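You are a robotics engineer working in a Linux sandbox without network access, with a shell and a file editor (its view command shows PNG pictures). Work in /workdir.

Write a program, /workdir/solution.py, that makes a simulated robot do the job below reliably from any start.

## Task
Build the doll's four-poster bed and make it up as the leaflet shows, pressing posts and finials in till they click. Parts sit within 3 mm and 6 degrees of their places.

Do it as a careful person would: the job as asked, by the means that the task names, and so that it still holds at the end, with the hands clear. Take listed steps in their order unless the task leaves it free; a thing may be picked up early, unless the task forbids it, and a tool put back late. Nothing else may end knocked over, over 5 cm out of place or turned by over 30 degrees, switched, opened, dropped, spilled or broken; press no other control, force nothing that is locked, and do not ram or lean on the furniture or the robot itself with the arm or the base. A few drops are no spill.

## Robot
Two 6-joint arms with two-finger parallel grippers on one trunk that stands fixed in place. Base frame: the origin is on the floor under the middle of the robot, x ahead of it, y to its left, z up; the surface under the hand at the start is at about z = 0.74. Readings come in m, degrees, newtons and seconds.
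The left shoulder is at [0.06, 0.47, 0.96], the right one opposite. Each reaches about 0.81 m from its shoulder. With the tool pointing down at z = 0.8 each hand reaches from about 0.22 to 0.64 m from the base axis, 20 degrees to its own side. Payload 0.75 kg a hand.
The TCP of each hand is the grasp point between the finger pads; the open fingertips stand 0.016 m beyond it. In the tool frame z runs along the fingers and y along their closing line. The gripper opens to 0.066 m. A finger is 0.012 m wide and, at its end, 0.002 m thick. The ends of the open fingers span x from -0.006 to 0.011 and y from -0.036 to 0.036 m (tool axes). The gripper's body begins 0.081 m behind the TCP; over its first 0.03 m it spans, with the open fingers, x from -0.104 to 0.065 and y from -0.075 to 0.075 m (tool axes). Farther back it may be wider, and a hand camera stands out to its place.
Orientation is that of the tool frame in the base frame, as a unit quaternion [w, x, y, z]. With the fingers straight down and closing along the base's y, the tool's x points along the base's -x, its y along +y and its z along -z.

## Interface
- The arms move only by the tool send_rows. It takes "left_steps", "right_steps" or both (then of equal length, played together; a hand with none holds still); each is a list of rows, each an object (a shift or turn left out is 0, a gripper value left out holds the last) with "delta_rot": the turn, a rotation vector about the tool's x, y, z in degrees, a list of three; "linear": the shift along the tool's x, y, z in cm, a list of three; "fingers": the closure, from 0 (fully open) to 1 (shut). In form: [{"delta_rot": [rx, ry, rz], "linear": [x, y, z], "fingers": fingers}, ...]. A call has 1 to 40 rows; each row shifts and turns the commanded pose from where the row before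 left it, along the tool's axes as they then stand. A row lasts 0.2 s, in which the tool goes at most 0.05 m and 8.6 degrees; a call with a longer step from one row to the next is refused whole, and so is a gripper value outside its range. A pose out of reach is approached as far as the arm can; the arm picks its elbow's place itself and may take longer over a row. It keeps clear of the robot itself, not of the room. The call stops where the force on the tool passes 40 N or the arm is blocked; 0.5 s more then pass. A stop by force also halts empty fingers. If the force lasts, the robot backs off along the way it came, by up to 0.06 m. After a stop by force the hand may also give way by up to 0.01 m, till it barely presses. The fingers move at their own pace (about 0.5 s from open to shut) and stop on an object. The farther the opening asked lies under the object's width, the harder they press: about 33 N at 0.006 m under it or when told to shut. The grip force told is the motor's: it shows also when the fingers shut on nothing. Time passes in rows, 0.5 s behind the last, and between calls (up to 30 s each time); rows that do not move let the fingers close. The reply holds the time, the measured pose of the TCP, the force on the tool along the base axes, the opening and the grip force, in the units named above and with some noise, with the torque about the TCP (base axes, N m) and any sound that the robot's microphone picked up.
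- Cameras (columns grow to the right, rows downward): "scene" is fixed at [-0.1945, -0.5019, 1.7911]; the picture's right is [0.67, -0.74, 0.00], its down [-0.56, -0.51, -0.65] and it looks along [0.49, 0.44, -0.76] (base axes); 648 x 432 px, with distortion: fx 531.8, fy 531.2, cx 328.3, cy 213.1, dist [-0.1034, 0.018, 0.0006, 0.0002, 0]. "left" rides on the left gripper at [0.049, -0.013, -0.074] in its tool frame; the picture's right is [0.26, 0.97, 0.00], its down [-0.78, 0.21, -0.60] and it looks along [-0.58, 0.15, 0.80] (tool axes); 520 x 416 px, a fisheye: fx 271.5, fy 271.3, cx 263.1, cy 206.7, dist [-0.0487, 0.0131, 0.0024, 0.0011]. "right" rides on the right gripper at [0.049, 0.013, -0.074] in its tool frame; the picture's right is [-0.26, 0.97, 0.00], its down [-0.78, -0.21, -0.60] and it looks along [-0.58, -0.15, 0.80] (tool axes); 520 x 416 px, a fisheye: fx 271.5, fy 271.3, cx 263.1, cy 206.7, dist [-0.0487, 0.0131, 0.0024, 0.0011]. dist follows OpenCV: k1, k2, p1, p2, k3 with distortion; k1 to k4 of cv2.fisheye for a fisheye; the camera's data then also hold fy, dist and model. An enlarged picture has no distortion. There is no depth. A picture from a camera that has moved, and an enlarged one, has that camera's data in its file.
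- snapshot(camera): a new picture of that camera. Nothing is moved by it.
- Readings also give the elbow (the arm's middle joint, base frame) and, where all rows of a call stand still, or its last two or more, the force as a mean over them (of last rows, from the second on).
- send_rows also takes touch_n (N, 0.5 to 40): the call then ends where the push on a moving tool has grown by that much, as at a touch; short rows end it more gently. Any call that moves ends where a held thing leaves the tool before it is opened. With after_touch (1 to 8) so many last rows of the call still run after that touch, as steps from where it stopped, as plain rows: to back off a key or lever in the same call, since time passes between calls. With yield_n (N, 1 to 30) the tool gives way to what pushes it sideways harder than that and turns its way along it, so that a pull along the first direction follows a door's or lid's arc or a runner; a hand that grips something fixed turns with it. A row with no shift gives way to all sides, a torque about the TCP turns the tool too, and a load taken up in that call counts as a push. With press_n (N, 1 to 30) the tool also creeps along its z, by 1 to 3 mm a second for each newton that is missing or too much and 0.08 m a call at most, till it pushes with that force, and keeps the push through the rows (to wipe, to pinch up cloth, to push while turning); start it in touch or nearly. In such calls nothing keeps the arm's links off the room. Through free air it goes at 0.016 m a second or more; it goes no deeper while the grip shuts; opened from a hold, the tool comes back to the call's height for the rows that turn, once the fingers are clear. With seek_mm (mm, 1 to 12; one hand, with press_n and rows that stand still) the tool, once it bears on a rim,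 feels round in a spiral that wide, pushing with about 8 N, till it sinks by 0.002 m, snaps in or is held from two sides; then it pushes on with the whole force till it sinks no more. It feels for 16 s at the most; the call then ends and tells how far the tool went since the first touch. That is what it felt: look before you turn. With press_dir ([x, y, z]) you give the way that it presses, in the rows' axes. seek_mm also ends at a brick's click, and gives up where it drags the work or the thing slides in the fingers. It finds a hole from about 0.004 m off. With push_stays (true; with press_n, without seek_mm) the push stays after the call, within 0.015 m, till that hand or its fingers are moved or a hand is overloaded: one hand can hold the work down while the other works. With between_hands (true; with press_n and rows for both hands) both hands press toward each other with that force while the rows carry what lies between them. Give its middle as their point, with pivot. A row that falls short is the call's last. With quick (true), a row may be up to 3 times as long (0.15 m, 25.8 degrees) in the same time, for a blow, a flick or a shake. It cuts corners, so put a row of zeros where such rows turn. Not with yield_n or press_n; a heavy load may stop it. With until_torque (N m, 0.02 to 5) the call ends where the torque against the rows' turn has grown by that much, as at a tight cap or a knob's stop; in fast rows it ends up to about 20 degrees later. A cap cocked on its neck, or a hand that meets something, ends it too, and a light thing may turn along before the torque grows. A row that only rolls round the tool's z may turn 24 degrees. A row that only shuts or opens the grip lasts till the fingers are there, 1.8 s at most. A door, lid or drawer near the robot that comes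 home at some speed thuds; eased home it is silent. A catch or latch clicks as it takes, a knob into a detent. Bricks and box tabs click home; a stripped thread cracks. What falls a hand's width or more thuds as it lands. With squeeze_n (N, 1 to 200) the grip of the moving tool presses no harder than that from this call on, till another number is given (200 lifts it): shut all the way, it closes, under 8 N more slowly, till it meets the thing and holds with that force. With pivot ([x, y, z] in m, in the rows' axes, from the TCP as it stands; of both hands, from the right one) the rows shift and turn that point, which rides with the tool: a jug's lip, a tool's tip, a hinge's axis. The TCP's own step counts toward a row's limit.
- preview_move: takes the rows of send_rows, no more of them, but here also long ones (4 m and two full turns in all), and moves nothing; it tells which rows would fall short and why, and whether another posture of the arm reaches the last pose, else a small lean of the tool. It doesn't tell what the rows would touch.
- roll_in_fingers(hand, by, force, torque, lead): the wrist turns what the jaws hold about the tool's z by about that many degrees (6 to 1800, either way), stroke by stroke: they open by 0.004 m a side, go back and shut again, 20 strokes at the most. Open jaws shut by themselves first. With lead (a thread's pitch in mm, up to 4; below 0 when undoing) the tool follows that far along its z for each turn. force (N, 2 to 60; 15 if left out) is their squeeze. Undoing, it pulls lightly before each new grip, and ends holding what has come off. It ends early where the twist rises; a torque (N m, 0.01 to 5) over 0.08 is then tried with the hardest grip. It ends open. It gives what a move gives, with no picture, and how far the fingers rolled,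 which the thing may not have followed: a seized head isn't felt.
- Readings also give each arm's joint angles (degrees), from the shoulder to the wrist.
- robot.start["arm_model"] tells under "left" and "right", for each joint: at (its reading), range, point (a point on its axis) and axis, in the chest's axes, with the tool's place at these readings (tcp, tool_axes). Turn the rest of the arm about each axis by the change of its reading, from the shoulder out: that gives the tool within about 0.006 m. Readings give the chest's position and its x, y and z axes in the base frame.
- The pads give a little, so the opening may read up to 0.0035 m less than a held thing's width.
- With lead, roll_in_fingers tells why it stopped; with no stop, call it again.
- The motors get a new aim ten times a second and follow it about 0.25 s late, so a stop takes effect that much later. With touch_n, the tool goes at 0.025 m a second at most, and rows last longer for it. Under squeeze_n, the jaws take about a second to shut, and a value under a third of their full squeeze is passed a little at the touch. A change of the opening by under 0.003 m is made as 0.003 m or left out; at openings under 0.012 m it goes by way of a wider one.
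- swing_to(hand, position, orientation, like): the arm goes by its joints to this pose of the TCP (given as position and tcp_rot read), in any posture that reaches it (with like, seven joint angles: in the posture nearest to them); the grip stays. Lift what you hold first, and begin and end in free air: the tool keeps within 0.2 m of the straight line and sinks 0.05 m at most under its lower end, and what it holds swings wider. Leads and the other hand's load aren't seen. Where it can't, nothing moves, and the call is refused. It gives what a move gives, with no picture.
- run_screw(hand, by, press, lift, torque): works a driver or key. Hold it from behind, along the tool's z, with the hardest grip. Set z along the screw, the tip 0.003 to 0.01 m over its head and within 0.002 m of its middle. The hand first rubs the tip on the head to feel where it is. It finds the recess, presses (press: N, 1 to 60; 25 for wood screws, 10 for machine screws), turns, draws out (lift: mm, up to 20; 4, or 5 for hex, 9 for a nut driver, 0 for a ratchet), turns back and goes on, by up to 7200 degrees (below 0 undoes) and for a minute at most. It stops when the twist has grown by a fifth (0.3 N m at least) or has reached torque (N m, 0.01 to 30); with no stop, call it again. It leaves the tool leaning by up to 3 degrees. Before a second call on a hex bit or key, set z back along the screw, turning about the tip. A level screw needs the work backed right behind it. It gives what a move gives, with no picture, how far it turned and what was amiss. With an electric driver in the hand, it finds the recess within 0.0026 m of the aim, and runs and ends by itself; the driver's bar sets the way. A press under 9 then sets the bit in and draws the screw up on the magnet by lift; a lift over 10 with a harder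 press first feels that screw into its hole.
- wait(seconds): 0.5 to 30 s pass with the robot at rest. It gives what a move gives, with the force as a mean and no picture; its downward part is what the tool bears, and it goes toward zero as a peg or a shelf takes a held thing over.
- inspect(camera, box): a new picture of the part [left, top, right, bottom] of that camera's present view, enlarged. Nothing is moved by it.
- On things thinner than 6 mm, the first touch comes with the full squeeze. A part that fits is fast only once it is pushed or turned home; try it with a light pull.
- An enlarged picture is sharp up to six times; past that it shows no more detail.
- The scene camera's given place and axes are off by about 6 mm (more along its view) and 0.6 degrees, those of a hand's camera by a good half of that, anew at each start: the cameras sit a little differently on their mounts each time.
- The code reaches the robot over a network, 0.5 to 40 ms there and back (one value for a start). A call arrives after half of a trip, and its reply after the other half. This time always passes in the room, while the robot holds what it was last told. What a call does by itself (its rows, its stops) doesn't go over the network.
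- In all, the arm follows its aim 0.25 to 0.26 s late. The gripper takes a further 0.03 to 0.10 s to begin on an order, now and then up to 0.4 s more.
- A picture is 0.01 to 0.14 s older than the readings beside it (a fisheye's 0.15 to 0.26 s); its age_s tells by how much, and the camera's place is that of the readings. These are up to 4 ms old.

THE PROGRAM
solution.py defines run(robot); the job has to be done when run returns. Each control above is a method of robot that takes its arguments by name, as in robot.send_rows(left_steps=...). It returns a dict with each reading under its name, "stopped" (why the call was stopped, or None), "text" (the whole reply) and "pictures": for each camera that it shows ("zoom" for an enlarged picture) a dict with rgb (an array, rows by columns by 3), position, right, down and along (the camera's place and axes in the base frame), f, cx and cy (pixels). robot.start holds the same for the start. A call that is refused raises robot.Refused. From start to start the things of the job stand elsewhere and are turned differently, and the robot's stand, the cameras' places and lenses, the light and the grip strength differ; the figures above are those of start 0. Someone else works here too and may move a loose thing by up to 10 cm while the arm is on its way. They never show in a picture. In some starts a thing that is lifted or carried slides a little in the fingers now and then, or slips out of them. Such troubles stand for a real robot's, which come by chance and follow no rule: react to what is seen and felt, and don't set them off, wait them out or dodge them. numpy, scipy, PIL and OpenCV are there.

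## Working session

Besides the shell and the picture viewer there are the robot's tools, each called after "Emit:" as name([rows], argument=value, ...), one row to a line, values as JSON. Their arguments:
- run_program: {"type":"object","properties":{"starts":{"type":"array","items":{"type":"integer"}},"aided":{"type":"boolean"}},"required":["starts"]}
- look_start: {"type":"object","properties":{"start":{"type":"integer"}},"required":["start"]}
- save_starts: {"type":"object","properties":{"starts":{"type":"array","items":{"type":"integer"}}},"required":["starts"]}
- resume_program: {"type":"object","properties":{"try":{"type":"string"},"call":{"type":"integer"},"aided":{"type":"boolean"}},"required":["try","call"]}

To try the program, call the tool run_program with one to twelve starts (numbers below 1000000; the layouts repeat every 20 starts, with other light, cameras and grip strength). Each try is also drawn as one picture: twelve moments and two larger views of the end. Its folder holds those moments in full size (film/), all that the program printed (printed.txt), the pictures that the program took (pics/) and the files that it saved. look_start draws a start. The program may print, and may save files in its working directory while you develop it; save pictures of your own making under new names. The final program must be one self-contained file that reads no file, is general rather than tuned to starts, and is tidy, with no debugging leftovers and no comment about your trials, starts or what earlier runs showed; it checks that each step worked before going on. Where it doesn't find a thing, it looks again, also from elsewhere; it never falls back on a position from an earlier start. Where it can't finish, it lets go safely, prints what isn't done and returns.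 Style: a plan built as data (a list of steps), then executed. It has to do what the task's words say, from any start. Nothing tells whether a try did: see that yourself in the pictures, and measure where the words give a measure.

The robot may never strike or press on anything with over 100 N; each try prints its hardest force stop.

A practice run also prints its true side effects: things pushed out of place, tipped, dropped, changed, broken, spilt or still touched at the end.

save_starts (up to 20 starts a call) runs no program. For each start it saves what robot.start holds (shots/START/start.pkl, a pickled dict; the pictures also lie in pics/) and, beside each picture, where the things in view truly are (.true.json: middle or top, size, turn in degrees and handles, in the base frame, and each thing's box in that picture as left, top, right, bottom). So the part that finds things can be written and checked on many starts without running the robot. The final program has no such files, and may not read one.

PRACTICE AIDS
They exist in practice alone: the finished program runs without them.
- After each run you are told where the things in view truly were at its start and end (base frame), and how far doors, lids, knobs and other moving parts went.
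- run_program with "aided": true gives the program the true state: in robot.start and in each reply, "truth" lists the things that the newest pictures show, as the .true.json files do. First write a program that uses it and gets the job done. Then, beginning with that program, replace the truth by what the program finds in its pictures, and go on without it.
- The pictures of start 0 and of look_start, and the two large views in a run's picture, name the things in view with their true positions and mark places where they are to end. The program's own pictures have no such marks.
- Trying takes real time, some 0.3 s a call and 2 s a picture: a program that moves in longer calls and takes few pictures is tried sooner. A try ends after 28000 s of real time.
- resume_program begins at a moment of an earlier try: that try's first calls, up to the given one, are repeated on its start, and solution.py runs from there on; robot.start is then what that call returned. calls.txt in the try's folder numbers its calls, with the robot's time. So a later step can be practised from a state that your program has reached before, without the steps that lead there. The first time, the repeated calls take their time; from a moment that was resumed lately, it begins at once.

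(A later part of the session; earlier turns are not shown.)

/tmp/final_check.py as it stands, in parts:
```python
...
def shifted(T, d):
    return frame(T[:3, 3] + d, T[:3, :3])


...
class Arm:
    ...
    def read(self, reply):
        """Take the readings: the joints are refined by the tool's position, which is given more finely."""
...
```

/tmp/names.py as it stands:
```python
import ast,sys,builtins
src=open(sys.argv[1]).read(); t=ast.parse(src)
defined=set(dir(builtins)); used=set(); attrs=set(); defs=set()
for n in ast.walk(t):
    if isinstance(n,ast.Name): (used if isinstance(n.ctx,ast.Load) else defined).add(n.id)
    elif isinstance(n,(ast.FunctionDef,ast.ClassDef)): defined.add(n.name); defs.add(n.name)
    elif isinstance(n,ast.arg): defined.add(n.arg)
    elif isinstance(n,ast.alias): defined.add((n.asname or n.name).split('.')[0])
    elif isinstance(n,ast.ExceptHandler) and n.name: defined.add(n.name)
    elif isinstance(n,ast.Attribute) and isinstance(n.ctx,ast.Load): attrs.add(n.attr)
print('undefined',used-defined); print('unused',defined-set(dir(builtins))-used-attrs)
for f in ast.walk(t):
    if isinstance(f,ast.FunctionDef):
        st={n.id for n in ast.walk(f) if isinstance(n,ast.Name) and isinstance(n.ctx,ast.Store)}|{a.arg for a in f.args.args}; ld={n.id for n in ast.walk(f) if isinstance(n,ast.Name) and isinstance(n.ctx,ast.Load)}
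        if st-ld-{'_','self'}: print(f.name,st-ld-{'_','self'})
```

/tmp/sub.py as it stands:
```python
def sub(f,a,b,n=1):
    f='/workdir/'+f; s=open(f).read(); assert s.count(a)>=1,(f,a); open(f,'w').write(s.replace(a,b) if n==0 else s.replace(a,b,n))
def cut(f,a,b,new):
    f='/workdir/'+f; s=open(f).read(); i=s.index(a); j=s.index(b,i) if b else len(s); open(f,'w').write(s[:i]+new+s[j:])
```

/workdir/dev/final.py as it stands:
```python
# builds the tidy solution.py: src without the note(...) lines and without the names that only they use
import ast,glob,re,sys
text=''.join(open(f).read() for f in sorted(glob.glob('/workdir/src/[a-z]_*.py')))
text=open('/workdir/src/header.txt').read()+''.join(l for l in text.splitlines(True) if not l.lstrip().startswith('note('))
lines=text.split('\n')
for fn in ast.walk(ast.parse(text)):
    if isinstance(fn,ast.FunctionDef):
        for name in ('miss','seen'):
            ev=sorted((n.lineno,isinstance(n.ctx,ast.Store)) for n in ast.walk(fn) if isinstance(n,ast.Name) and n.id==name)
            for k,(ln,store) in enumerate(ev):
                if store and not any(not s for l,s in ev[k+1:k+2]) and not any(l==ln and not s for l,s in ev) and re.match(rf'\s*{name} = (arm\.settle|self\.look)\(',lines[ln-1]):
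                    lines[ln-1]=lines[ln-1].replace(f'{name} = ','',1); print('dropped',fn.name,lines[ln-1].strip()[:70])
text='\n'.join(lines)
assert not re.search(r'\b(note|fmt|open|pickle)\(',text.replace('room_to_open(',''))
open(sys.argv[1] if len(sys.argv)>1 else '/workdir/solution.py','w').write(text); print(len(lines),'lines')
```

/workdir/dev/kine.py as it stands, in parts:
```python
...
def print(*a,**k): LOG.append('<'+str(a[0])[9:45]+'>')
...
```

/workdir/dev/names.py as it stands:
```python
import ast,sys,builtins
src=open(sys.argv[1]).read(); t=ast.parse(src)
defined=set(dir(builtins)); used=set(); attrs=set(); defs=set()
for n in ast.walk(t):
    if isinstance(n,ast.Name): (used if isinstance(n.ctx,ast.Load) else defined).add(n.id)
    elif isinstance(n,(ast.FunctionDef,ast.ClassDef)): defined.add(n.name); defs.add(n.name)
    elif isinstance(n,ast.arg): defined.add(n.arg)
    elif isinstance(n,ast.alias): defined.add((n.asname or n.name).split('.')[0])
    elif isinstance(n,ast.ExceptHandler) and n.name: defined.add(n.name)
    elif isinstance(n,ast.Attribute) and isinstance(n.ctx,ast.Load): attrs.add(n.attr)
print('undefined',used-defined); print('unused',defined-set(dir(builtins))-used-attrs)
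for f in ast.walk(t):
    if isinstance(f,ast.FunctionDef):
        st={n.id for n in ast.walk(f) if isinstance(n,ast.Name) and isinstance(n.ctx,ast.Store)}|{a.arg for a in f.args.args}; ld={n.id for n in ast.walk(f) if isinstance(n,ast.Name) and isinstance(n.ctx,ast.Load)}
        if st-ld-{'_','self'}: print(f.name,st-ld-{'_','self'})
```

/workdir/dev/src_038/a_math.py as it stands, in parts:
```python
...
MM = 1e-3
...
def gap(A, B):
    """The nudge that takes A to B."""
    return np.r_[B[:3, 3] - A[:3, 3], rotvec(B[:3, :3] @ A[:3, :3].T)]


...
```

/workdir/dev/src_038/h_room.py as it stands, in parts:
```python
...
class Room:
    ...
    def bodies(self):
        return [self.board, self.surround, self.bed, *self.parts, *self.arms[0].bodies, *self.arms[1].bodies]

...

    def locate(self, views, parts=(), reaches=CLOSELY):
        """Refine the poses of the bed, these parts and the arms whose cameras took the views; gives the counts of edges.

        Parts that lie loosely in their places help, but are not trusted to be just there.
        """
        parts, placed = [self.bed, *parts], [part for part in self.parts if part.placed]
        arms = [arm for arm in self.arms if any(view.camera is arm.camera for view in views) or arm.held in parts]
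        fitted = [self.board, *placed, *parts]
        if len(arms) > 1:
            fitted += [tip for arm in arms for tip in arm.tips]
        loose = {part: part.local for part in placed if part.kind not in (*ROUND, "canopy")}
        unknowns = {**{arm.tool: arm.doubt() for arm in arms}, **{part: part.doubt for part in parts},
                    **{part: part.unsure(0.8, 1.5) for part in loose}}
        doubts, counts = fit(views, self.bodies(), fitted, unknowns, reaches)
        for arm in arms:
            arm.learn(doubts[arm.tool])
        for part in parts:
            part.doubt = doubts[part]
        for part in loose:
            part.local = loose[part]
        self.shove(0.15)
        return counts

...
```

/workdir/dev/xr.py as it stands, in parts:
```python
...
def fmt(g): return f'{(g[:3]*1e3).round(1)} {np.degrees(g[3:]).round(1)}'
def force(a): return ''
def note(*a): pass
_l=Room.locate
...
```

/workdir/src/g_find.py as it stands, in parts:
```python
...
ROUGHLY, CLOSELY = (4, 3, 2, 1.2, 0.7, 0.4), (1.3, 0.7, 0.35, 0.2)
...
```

```bash
cd /workdir; export OMP_NUM_THREADS=1 OPENBLAS_NUM_THREADS=1; for d in runs/*/calls.pkl; do r=$(dirname $d); [ -f $r/harvest.pkl ] && echo -n "$(basename $r) "; done; echo; ls runs/*/calls.pkl | cut -c6-8 | uniq -c | tr '\n' ' '; cat > /tmp/hook.py <<'E'
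_f=fit; CUR={}
def fit(views,bodies,fitted,unknowns,reaches):
    if sys._getframe(1).f_code.co_name!='locate': return _f(views,bodies,fitted,unknowns,reaches)
    s=sys._getframe(1).f_locals['self']; pri={n:n.local for n in unknowns}
    r=_f(views,bodies,fitted,unknowns,reaches); post={n:n.local for n in unknowns}
    sh=lambda c:(c[s.board][0]+c[s.bed][0]+40)/(c[s.board][1]+c[s.bed][1]+40)
    if sh(r[1])<.68:
        out=[]; t=time.time()
        for body in [a.tool for a in s.arms if any(v.camera is a.camera for v in views)]+[s.bed]:
            for w in [X,-X,Y,-Y,Z,-Z][:4 if body is s.bed else 6]:
                for n,l in pri.items(): n.local=l
                body.local=shifted(body.local,7*MM*w); c=_f(views,bodies,fitted,unknowns,ROUGHLY[1:])[1]
                out.append((round(sh(c),2),'bed' if body is s.bed else 'arm',((body.local-post[body])[:3,3]*1e3).round().tolist()))
        print('TRIG',s.robot.n,len(views),round(sh(r[1]),2),sorted(out)[::-1][:3],round(time.time()-t,1),flush=True)
        for n,l in post.items(): n.local=l
    return r
E
(HOOK=/tmp/hook.py timeout 560 python3 dev/xr.py 040_start149 > /tmp/o0 2>&1 & HOOK=/tmp/hook.py timeout 560 python3 dev/xr.py 040_start153 > /tmp/o1 2>&1; wait); grep -h TRIG /tmp/o0 /tmp/o1 | cut -c1-170; wc -l /tmp/o0 /tmp/o1
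```

```text
034_start101 034_start104 034_start107 034_start108 034_start112 034_start114 034_start117 040_start108 040_start149 040_start153 
      4 019       2 020       6 021       2 023       1 026       1 029       7 034       3 040 TRIG 13 1 0.58 [(0.91, 'arm', [-6.0, 0.0, 1.0]), (0.91, 'arm', [-7.0, 0.0, 1.0]), (0.73, 'bed', [7.0, -0.0, -0.0])] 1.4
TRIG 17 1 0.65 [(0.91, 'arm', [-10.0, -2.0, 2.0]), (0.91, 'arm', [-11.0, -0.0, 1.0]), (0.8, 'bed', [0.0, 7.0, 0.0])] 1.0
TRIG 66 1 0.19 [(0.72, 'arm', [3.0, 2.0, 5.0]), (0.6, 'bed', [-7.0, -0.0, 0.0]), (0.6, 'arm', [7.0, 2.0, 3.0])] 2.9
TRIG 70 1 0.26 [(0.58, 'arm', [1.0, 0.0, 7.0]), (0.56, 'bed', [-7.0, -0.0, -0.0]), (0.56, 'arm', [7.0, -0.0, 1.0])] 2.9
TRIG 73 1 0.31 [(0.94, 'arm', [1.0, 2.0, 3.0]), (0.57, 'arm', [6.0, -1.0, 2.0]), (0.53, 'bed', [-5.0, 0.0, -0.0])] 2.9
TRIG 76 1 0.29 [(0.6, 'arm', [1.0, 1.0, 5.0]), (0.53, 'bed', [-5.0, -0.0, 0.0]), (0.53, 'arm', [6.0, -0.0, 1.0])] 2.9
TRIG 80 2 0.57 [(0.85, 'arm', [3.0, 3.0, 4.0]), (0.74, 'arm', [6.0, 0.0, 2.0]), (0.65, 'bed', [-5.0, -1.0, -0.0])] 7.3
TRIG 90 1 0.55 [(0.55, 'arm', [-1.0, -8.0, 0.0]), (0.51, 'arm', [-0.0, 7.0, 0.0]), (0.45, 'bed', [-7.0, 0.0, -0.0])] 2.9
TRIG 105 1 0.66 [(0.79, 'arm', [-1.0, 0.0, 2.0]), (0.78, 'bed', [7.0, 0.0, 0.0]), (0.78, 'bed', [0.0, 7.0, 0.0])] 0.8
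TRIG 108 1 0.48 [(0.68, 'bed', [7.0, 0.0, 0.0]), (0.68, 'bed', [0.0, 7.0, 0.0]), (0.68, 'bed', [0.0, -7.0, 0.0])] 0.8
TRIG 113 1 0.59 [(0.59, 'bed', [7.0, 0.0, 0.0]), (0.59, 'bed', [0.0, 7.0, 0.0]), (0.59, 'bed', [0.0, -7.0, 0.0])] 0.9
TRIG 94 1 0.64 [(0.68, 'bed', [7.0, 0.0, 0.0]), (0.68, 'bed', [0.0, 7.0, 0.0]), (0.68, 'bed', [0.0, -7.0, 0.0])] 0.9
   84 /tmp/o0
   87 /tmp/o1
  171 total
```

```bash
cd /workdir; export OMP_NUM_THREADS=1 OPENBLAS_NUM_THREADS=1; cat > /tmp/e5.py <<'E'
exec(open('/tmp/sub.py').read())
sub('src/h_room.py','''        doubts, counts = fit(views, self.bodies(), fitted, unknowns, reaches)
        for arm in arms:
''','''        doubts, counts = self.anchored_fit(views, fitted, unknowns, reaches)
        for arm in arms:
''',1)
sub('src/h_room.py','''    def locate(self, views,''','''    def anchored_fit(self, views, fitted, unknowns, reaches):
        """A fit in which the board and the bed must show; else it is made anew, with a camera's hand or the bed taken to be off."""
        priors = {body: body.local for body in unknowns}

        def attempt(suspect=None, shift=None):
            for body, local in priors.items():
                body.local = shifted(local, shift) if body is suspect else local
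            wider = {suspect: 4 * unknowns[suspect]} if suspect else {}
            doubts, counts = fit(views, self.bodies(), fitted, unknowns | wider, (*ROUGHLY[1:3], *reaches) if suspect else reaches)
            hits, total = np.add(counts[self.board], counts[self.bed]) + 40
            return hits / total, {body: body.local for body in priors}, doubts, counts

        first = best = attempt()
        if first[0] < 0.75:
            trials = [(view.camera.parent, axis) for view in views for axis in (X, Y, Z)] + [(self.bed, X), (self.bed, Y)]
            for (suspect, axis), mm in itertools.product({(body, tuple(axis)): 0 for body, axis in trials}, (-7, 7)):
                result = attempt(suspect, mm * MM * np.array(axis))
                if result[0] > max(first[0] + 0.12, best[0] + 0.02, 0.6):
                    best = result
            note("anchored", float(first[0]), float(best[0]), *(fmt(gap(first[1][body], best[1][body])) for body in priors if best is not first and body in dict(trials)))
        for body, local in best[1].items():
            body.local = local
        return best[2:]

    def locate(self, views,''',1)
sub('src/h_room.py','''            trials = [(view.camera.parent, axis) for view in views for axis in (X, Y, Z)] + [(self.bed, X), (self.bed, Y)]
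            for (suspect, axis), mm in itertools.product({(body, tuple(axis)): 0 for body, axis in trials}, (-7, 7)):
                result = attempt(suspect, mm * MM * np.array(axis))
''','''            hands = [arm.tool for arm in self.arms if any(view.camera is arm.camera for view in views)]
            trials = [*itertools.product(hands, (X, Y, Z)), (self.bed, X), (self.bed, Y)]
            for (suspect, axis), shift in itertools.product(trials, (-7 * MM, 7 * MM)):
                result = attempt(suspect, shift * axis)
''',1)
E
python3 /tmp/e5.py; sed -i 's/^def note(\*a): pass/def note(*a): a[0] in os.environ.get("NOTES","anchored").split() and print("   NOTE",*(round(x,2) if isinstance(x,float) else x.centre*1e3 if isinstance(x,Part) else x for x in a))/' dev/xr.py; (NOTES="anchored there" timeout 560 python3 dev/xr.py 040_start149 > /tmp/o0 2>&1 & timeout 560 python3 dev/xr.py 040_start153 > /tmp/o1 2>&1; timeout 560 python3 dev/xr.py 040_start108 > /tmp/o2 2>&1; wait); cut -c1-170 /tmp/o0; grep -h -A1 "NOTE\|diverg" /tmp/o1 /tmp/o2 | cut -c1-170; wc -l /tmp/o?
```

```text
   NOTE anchored 0.58 0.91 [-5.4  0.   1.1] [0.1 1.3 0.1] [-0. -0. -0.] [-0. -0.  0.]
13 scan       l [-35  41  47  -2  91 -26] sd [4.  4.  4.7] moved [-8.8 -1.5  0.2] fixed (155, 158) (324, 370)
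15 scan       l [-60  33  61   8  96 -22] sd [2.7 3.6 2.6] moved [  5.  -13.8   1.2] fixed (142, 166) (370, 403)
17 scan       l [-41  -2 112  10  78 -19] sd [3.4 2.4 4.2] moved [-4.2 -1.  -2.6] fixed (195, 221) (107, 116)
19 scan       l [-14  19  83  -1  78  -4] sd [2.2 2.4 2.4] moved [-1.4  0.  -1.3] fixed (177, 180) (63, 68)
29 scan       r [31 45 39 13 92 30] sd [3.6 4.1 4.6] moved [ 2.2  2.3 -0.4] fixed (228, 255) (451, 489)
31 scan       r [ 59  39  52  -2 102  29] sd [2.9 3.8 2.7] moved [-2.  -4.2 -0.5] fixed (210, 253) (349, 378)
33 scan       r [ 39   7 100  -3  84  25] sd [3.2 2.3 4. ] moved [ 1.3 -0.2  0.5] fixed (342, 380) (8, 10)
35 scan       r [16 25 73  7 83  0] sd [1.9 2.4 2.4] moved [ 0.5  1.2 -1.6] fixed (171, 215) (55, 56)
38 close_in   l [-52   8 124 -13  21  58] sd [2.4 3.  2.7] moved [ 0.4 -1.8  1.5] fixed (231, 243) (218, 244)
41 close_in   l [-40  45  62 -22  87 110] sd [2.2 2.  2.5] moved [ 1.  -0.3  0.3] fixed (144, 147) (67, 69)
46 take_up    l [-56  28 103  14  43 -60] sd [2.1 2.2 2.2] moved [-0.3 -0.2  0.4] fixed (155, 220) (20, 20) (361, 387)
49 take_up    l [-56  31 102  15  40 -60] sd [0.8 1.  1.1] moved [-0.1 -0.3 -0.3] fixed (0, 0) (0, 0) (344, 456)
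Trouble: the trundle is not in the fingers.
diverged 54 send_rows wait
   NOTE anchored 0.64 0.64
94 take_up    l [ -39   37   84  -14   50 -119] sd [0.9 0.9 1.1] moved [0.1 0.1 0.3] fixed (118, 208) (0, 0) (147, 186)
--
   NOTE anchored 0.74 0.74
253 close_in   l [-39  23 101   2  28  34] sd [1.7 1.8 2.4] moved [-0.3  0.2 -0.1] fixed (125, 179) (70, 98)
--
diverged 326 inspect send_rows
--
   NOTE anchored 0.75 0.75
38 close_in   l [-55  20 106   4  26  33] sd [2.9 3.1 3.1] moved [-1.   2.3 -0.5] fixed (149, 215) (189, 250)
--
   NOTE anchored 0.73 0.9 [-1.1  2.2  3.2] [0.7 0.4 0.3] [0.1 0.  0. ] [ 0.  -0.  -0.1]
56 look_in_ha l [-58  39  86  26  46 107] sd [0.8 1.  1. ] moved [-1.1  2.3  2.9] fixed (63, 71) (143, 161) (224, 350)
--
   NOTE anchored 0.67 0.67
100 look_in_ha l [-49  40  80  21  83  36] sd [0.6 0.6 0.8] moved [-0.3 -0.1  0.1] fixed (47, 90) (0, 0) (163, 187)
--
   NOTE anchored 0.63 0.63
189 close_in   l [  8  22 111 -47  58  44] sd [1.8 1.9 1.9] moved [ 0.7  0.1 -0.4] fixed (152, 300) (125, 163)
--
   NOTE anchored 0.75 0.75
197 take_up    l [ -3  41  90 -39  69 -49] sd [1.9 1.8 1.9] moved [ 0.5 -0.1  0. ] fixed (45, 74) (0, 0) (245, 272)
--
   NOTE anchored 0.49 0.49
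205 look_in_ha l [ -6  40  92 -41  66 -50] sd [0.8 1.  1.1] moved [-0.   0.   0.1] fixed (53, 148) (0, 0) (325, 347)
--
diverged 227 inspect send_rows
   15 /tmp/o0
   88 /tmp/o1
   67 /tmp/o2
  170 total
```

```bash
cd /workdir && ls dev | head -50 && python3 dev/final.py && python3 dev/names.py solution.py && wc solution.py && diff dev/solution_038.py solution.py | head -400
```

```text
a1.py
a2.py
at.py
b.sh
b5.sh
b6.sh
base.py
build.sh
col.py
collect.py
dry.py
edgetest.py
env.py
errfit.py
errs.py
ex
ex.py
fin.py
final.py
fingfit.py
fits.py
fits2.py
geofit.py
harvest.py
hv.py
idtest.py
kin0.py
kine.py
loc.pkl
loc.py
mc.py
mont.py
names.py
partfit.py
partfit2.py
peek.py
pick.py
plantest.py
pv.py
rebuild.py
rec.py
refit.py
rp.py
sc.py
scene_poses.pkl
solution_038.py
src_036
src_038
stat.py
dropped take_up arm.settle(part.pose @ grip, TIP, 0.02, 1.0 * MM, tries=3)
dropped insert arm.settle(self.on_bed(place, depth + 1.5 * MM) @ inv(part.local), par
dropped insert self.look([arm, arm.other], marks, part)
dropped lay_on arm.settle(self.on_bed(place, rails + 0.5 * MM) @ inv(part.local), par
dropped press_home arm.settle(shifted(stance, 2.5 * MM * Z), EDGE, 0.01, 1.3 * MM, 3)
dropped press_home self.look([arm, arm.other], np.r_[part.marks, around], part, ROUGHLY[2
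2510 lines
undefined set()
unused {'_', 'run'}
  2509  16642 131088 solution.py
328c328
< Kind = collections.namedtuple("Kind", "rest spins yaw_period yaw_step lopsided")
---
> Kind = collections.namedtuple("Kind", "rest spins yaws lopsided")
330,338c330,338
<     "trundle": Kind(FLAT, [0], 360, 12, False),
<     "canopy": Kind(FLAT, [0, 180], 180, 6, False),
<     "quilt": Kind(FLAT, [0, 180], 180, 12, False),
<     "mattress": Kind(FLAT, [0, 180], 180, 9, False),
<     "pillow": Kind(FLAT, [0, 180], 180, 15, False),
<     "finial": Kind(ON_ITS_SIDE, [0, -12, 12], 360, 30, True),
<     "post": Kind(ON_ITS_SIDE, [0, -12, 12, -24, 24, -40, 40, -60, 60], 360, 8, True),
<     "headboard": Kind(ON_ITS_FACE, [0, 180], 360, 12, True),
<     "footboard": Kind(ON_ITS_FACE, [0, 180], 360, 12, True),
---
>     "trundle": Kind(FLAT, [0], range(0, 360, 12), False),
>     "canopy": Kind(FLAT, [0, 180], range(0, 180, 6), False),
>     "quilt": Kind(FLAT, [0, 180], range(0, 180, 12), False),
>     "mattress": Kind(FLAT, [0, 180], range(0, 180, 9), False),
>     "pillow": Kind(FLAT, [0, 180], range(0, 180, 15), False),
>     "finial": Kind(ON_ITS_SIDE, [0, -12, 12], range(0, 360, 30), True),
>     "post": Kind(ON_ITS_SIDE, [0, -12, 12, -24, 24, -40, 40, -60, 60], range(0, 360, 8), True),
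>     "headboard": Kind(ON_ITS_FACE, [0, 180], range(0, 360, 12), True),
>     "footboard": Kind(ON_ITS_FACE, [0, 180], range(0, 360, 12), True),
998a999,1004
> def stripe_field(brightness):
>     """From 0 to 1: where a picture is finely striped."""
>     ripple = cv2.medianBlur(np.abs(brightness - cv2.GaussianBlur(brightness, (0, 0), 1.2)), 5)
>     return 1 - 1 / (1 + (ndimage.grey_opening(ripple, 9) / 0.012) ** 4)
> 
> 
1017,1018c1023
<         ripple = cv2.medianBlur(np.abs(self.tone[..., 2] - cv2.GaussianBlur(self.tone[..., 2], (0, 0), 1.2)), 5)
<         self.striped = 1 - 1 / (1 + (ndimage.grey_opening(ripple, 9) / 0.012) ** 4)
---
>         self.striped = stripe_field(self.tone[..., 2])
1127a1133,1142
> def stripes(view, bodies, mattress):
>     """On how many points where the mattress's top should show the picture is striped or glaring, and of how many."""
>     spots = apply(mattress.pose, np.array(list(itertools.product(range(-22, 23, 4), range(-54, 55, 9), [18]))) * MM)
>     owner = cast(bodies + view.blinds, view.origin, unit(spots - view.origin))[3]
>     own = view.shows(view.project(spots)) & (owner == bodies.index(mattress))
>     rgb = view.colour(view.project(spots[:, None] + np.arange(-3, 4)[:, None] * MM * mattress.pose[:3, 0]))
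>     striped = (norm(np.diff(tones(rgb), axis=1).std(1)) > 0.04) | (rgb.mean((1, 2)) > 235)
>     return (striped & own).sum(), own.sum()
> 
> 
1129c1144
<     """From 0 to 1: how well the pictures bear out that the part is there."""
---
>     """From 0 to 1: how well the pictures bear out that the part is there. The mattress's stripes easily pass for its edges."""
1132c1147,1148
<     return hits / (total + 3) * (0.5 + 0.5 * match / (points + 1))
---
>     striped, top = np.sum([stripes(view, bodies, part) for view in views], 0) + 5 if part.kind == "mattress" else (1, 1)
>     return hits / (total + 3) * (0.5 + 0.5 * match / (points + 1)) * (striped / top) ** 3
1207c1223
<     """Points spread over the dark wood or brass of a part, taken from its middle, and the normals there."""
---
>     """Points spread over the main stuff of a part, taken from its middle, and the normals there."""
1218c1234
<     """Maps of a picture: 1 where only the part can explain the hue, -1 where it cannot; and how far off the other things are."""
---
>     """Maps of a picture: 1 where only the part explains the hue or stripes, -1 where it cannot; and how far off the rest is."""
1222c1238,1241
<     return np.float32([np.where(explained(hue, part.solids[0].material), ~explained(hue, behind), -1), np.minimum(depth, 1)])
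---
>     strange = np.where(explained(hue, part.solids[0].material), ~explained(hue, behind), -1)
>     if part.kind == "mattress":
>         strange = np.where(strange < 0, -1, 2 * stripe_field(tones(view.rgb)[..., 2]) - 1)
>     return np.float32([strange, np.minimum(depth, 1)])
1226c1245
<     """Poses round about the present one, turned in any way, in which the part best covers what shows of its hue."""
---
>     """Poses round about the present one, turned in any way, in which the part best covers what shows of it."""
1280a1300,1309
> def round_about(views, bodies, part, high):
>     """Starts for fitting a part, from a search of each picture round where it was: on the mat, or as high as it was."""
>     starts, spot = [], (part.centre - part.middle[2] * Z) * [1, 1, high]
>     for view in views:
>         overhead = Overhead(view, [body for body in bodies + view.blinds if body is not part], spot, 0.13)
>         (_, pose), = overhead.search(part.solids, KINDS[part.kind].rest, KINDS[part.kind].yaws, 1)
>         starts += ways_to_lie(part, pose, view.origin)
>     return starts
> 
> 
1283c1312
<     high, reaches = part.centre[2] > 12 * MM, (2, 1.2, 0.6, 0.3)
---
>     high, reaches, seen = part.centre[2] > 12 * MM, (2, 1.2, 0.6, 0.3), 0
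1287c1316,1319
<     seen = best_fit(views, bodies, part, likely, reaches)
---
>     if part.kind in SOFT:
>         seen = best_fit(views, bodies, part, likely + round_about(views, bodies, part, high), reaches)
>         likely = [(shifted(part.pose, mm * MM * way), (3, 3, 1), 3, 0.9) for way in part.pose[:3, :2].T for mm in (-10, -5, 5, 10)]
>     seen = best_fit(views, bodies, part, likely, reaches, seen)
1290c1322
<         if part.kind not in SOFT:
---
>         if part.kind not in ("quilt", "pillow"):
1320d1351
<     yaws = range(0, KINDS[kind].yaw_period, KINDS[kind].yaw_step)
1322c1353
<     for score, pose in overhead.search(SHAPES[kind], KINDS[kind].rest, yaws, count + 1):
---
>     for score, pose in overhead.search(SHAPES[kind], KINDS[kind].rest, KINDS[kind].yaws, count + 1):
1503a1535,1558
>     def anchored_fit(self, views, fitted, unknowns, reaches):
>         """A fit in which the board and the bed must show; else it is made anew, with a camera's hand or the bed taken to be off."""
>         priors = {body: body.local for body in unknowns}
> 
>         def attempt(suspect=None, shift=None):
>             for body, local in priors.items():
>                 body.local = shifted(local, shift) if body is suspect else local
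>             wider = {suspect: 4 * unknowns[suspect]} if suspect else {}
>             doubts, counts = fit(views, self.bodies(), fitted, unknowns | wider, (*ROUGHLY[1:3], *reaches) if suspect else reaches)
>             hits, total = np.add(counts[self.board], counts[self.bed]) + 40
>             return hits / total, {body: body.local for body in priors}, doubts, counts
> 
>         first = best = attempt()
>         if first[0] < 0.75:
>             hands = [arm.tool for arm in self.arms if any(view.camera is arm.camera for view in views)]
>             trials = [*itertools.product(hands, (X, Y, Z)), (self.bed, X), (self.bed, Y)]
>             for (suspect, axis), shift in itertools.product(trials, (-7 * MM, 7 * MM)):
>                 result = attempt(suspect, shift * axis)
>                 if result[0] > max(first[0] + 0.12, best[0] + 0.02, 0.6):
>                     best = result
>         for body, local in best[1].items():
>             body.local = local
>         return best[2:]
> 
1517c1572
<         doubts, counts = fit(views, self.bodies(), fitted, unknowns, reaches)
---
>         doubts, counts = self.anchored_fit(views, fitted, unknowns, reaches)
1961c2016
< LEEWAYS = {"trundle": ((80, 8, 4), 8), "post": ((9, 9, 12), 8), "finial": ((4, 4, 7), 12)}
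---
> LEEWAYS = {"trundle": ((150, 6, 7), 8), "post": ((9, 9, 12), 8), "finial": ((4, 4, 7), 12)}
2091a2147,2148
>         if part.kind == "trundle":
>             self.draw_out(arm)
2094a2152,2158
>     def draw_out(self, arm):
>         """Draw the held trundle back till none of it is under the bed."""
>         bed = inv(self.bed.pose)
>         under = apply(bed @ arm.held.pose, arm.held.corners)[:, 0].max() - (BED_X - 47) * MM
>         if under > 0 and (np.abs(apply(bed, arm.held.centre) / MM - [0, 0, FLOOR_Z + 9]) < [BED_X, 70, 8]).all():
>             self.bring(arm, shifted(arm.held.pose, MM * Z - under * self.bed.pose[:3, 0]))
> 
2325a2390
>         part.local, part.doubt = self.on_bed(self.lying_at(part, place)), part.unsure((3, 2, 0.2), (0.2, 0.2, 3))
2335c2400
<         self.make_sure(arm, part)
---
>         self.make_sure(arm, part, place, [shifted(part.pose, MM * np.array([x, y, 0])) for x in range(-15, 16, 5) for y in (-2, 2)])
2343c2408
<                 self.make_sure(arm, part)
---
>                 self.make_sure(arm, part, place)
2377,2380c2442,2445
<     def make_sure(self, arm, part):
<         """See that a part which was let go is still there."""
<         seen = self.look([arm], part.marks, part, ROUGHLY[2:])
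<         if seen < GLIMPSED:
---
>     def make_sure(self, arm, part, place, others=()):
>         """See that a part which was let go is still there, or in one of the other poses, and in line with its place."""
>         seen = self.look([arm], part.marks, part, ROUGHLY[2:], others)
>         if seen < GLIMPSED or not self.sits(part, place, LEEWAYS[part.kind]):
2383a2449,2452
>     def lying_at(self, part, place):
>         """The part's pose on the bed, made level with this place."""
>         return nudged(place, gap(place, inv(self.bed.pose) @ part.pose) * [1, 1, 0, 0, 0, 1])
> 
2394,2395c2463
<         level = [1, 1, 0, 0, 0, 1] if part.kind in ("trundle", *SOFT) else 0
<         part.local = nudged(goal, gap(goal, inv(self.bed.pose) @ part.pose) * level)
---
>         part.local = self.lying_at(part, goal) if part.kind in ("trundle", *SOFT) else goal
```

```bash
cd /workdir && cp solution.py dev/solution_041.py && rm -rf dev/src_041 && cp -r src dev/src_041 && grep -n "note(" solution.py | head; python3 -c "import ast;ast.parse(open('solution.py').read())"
```

```text
(no output)
```

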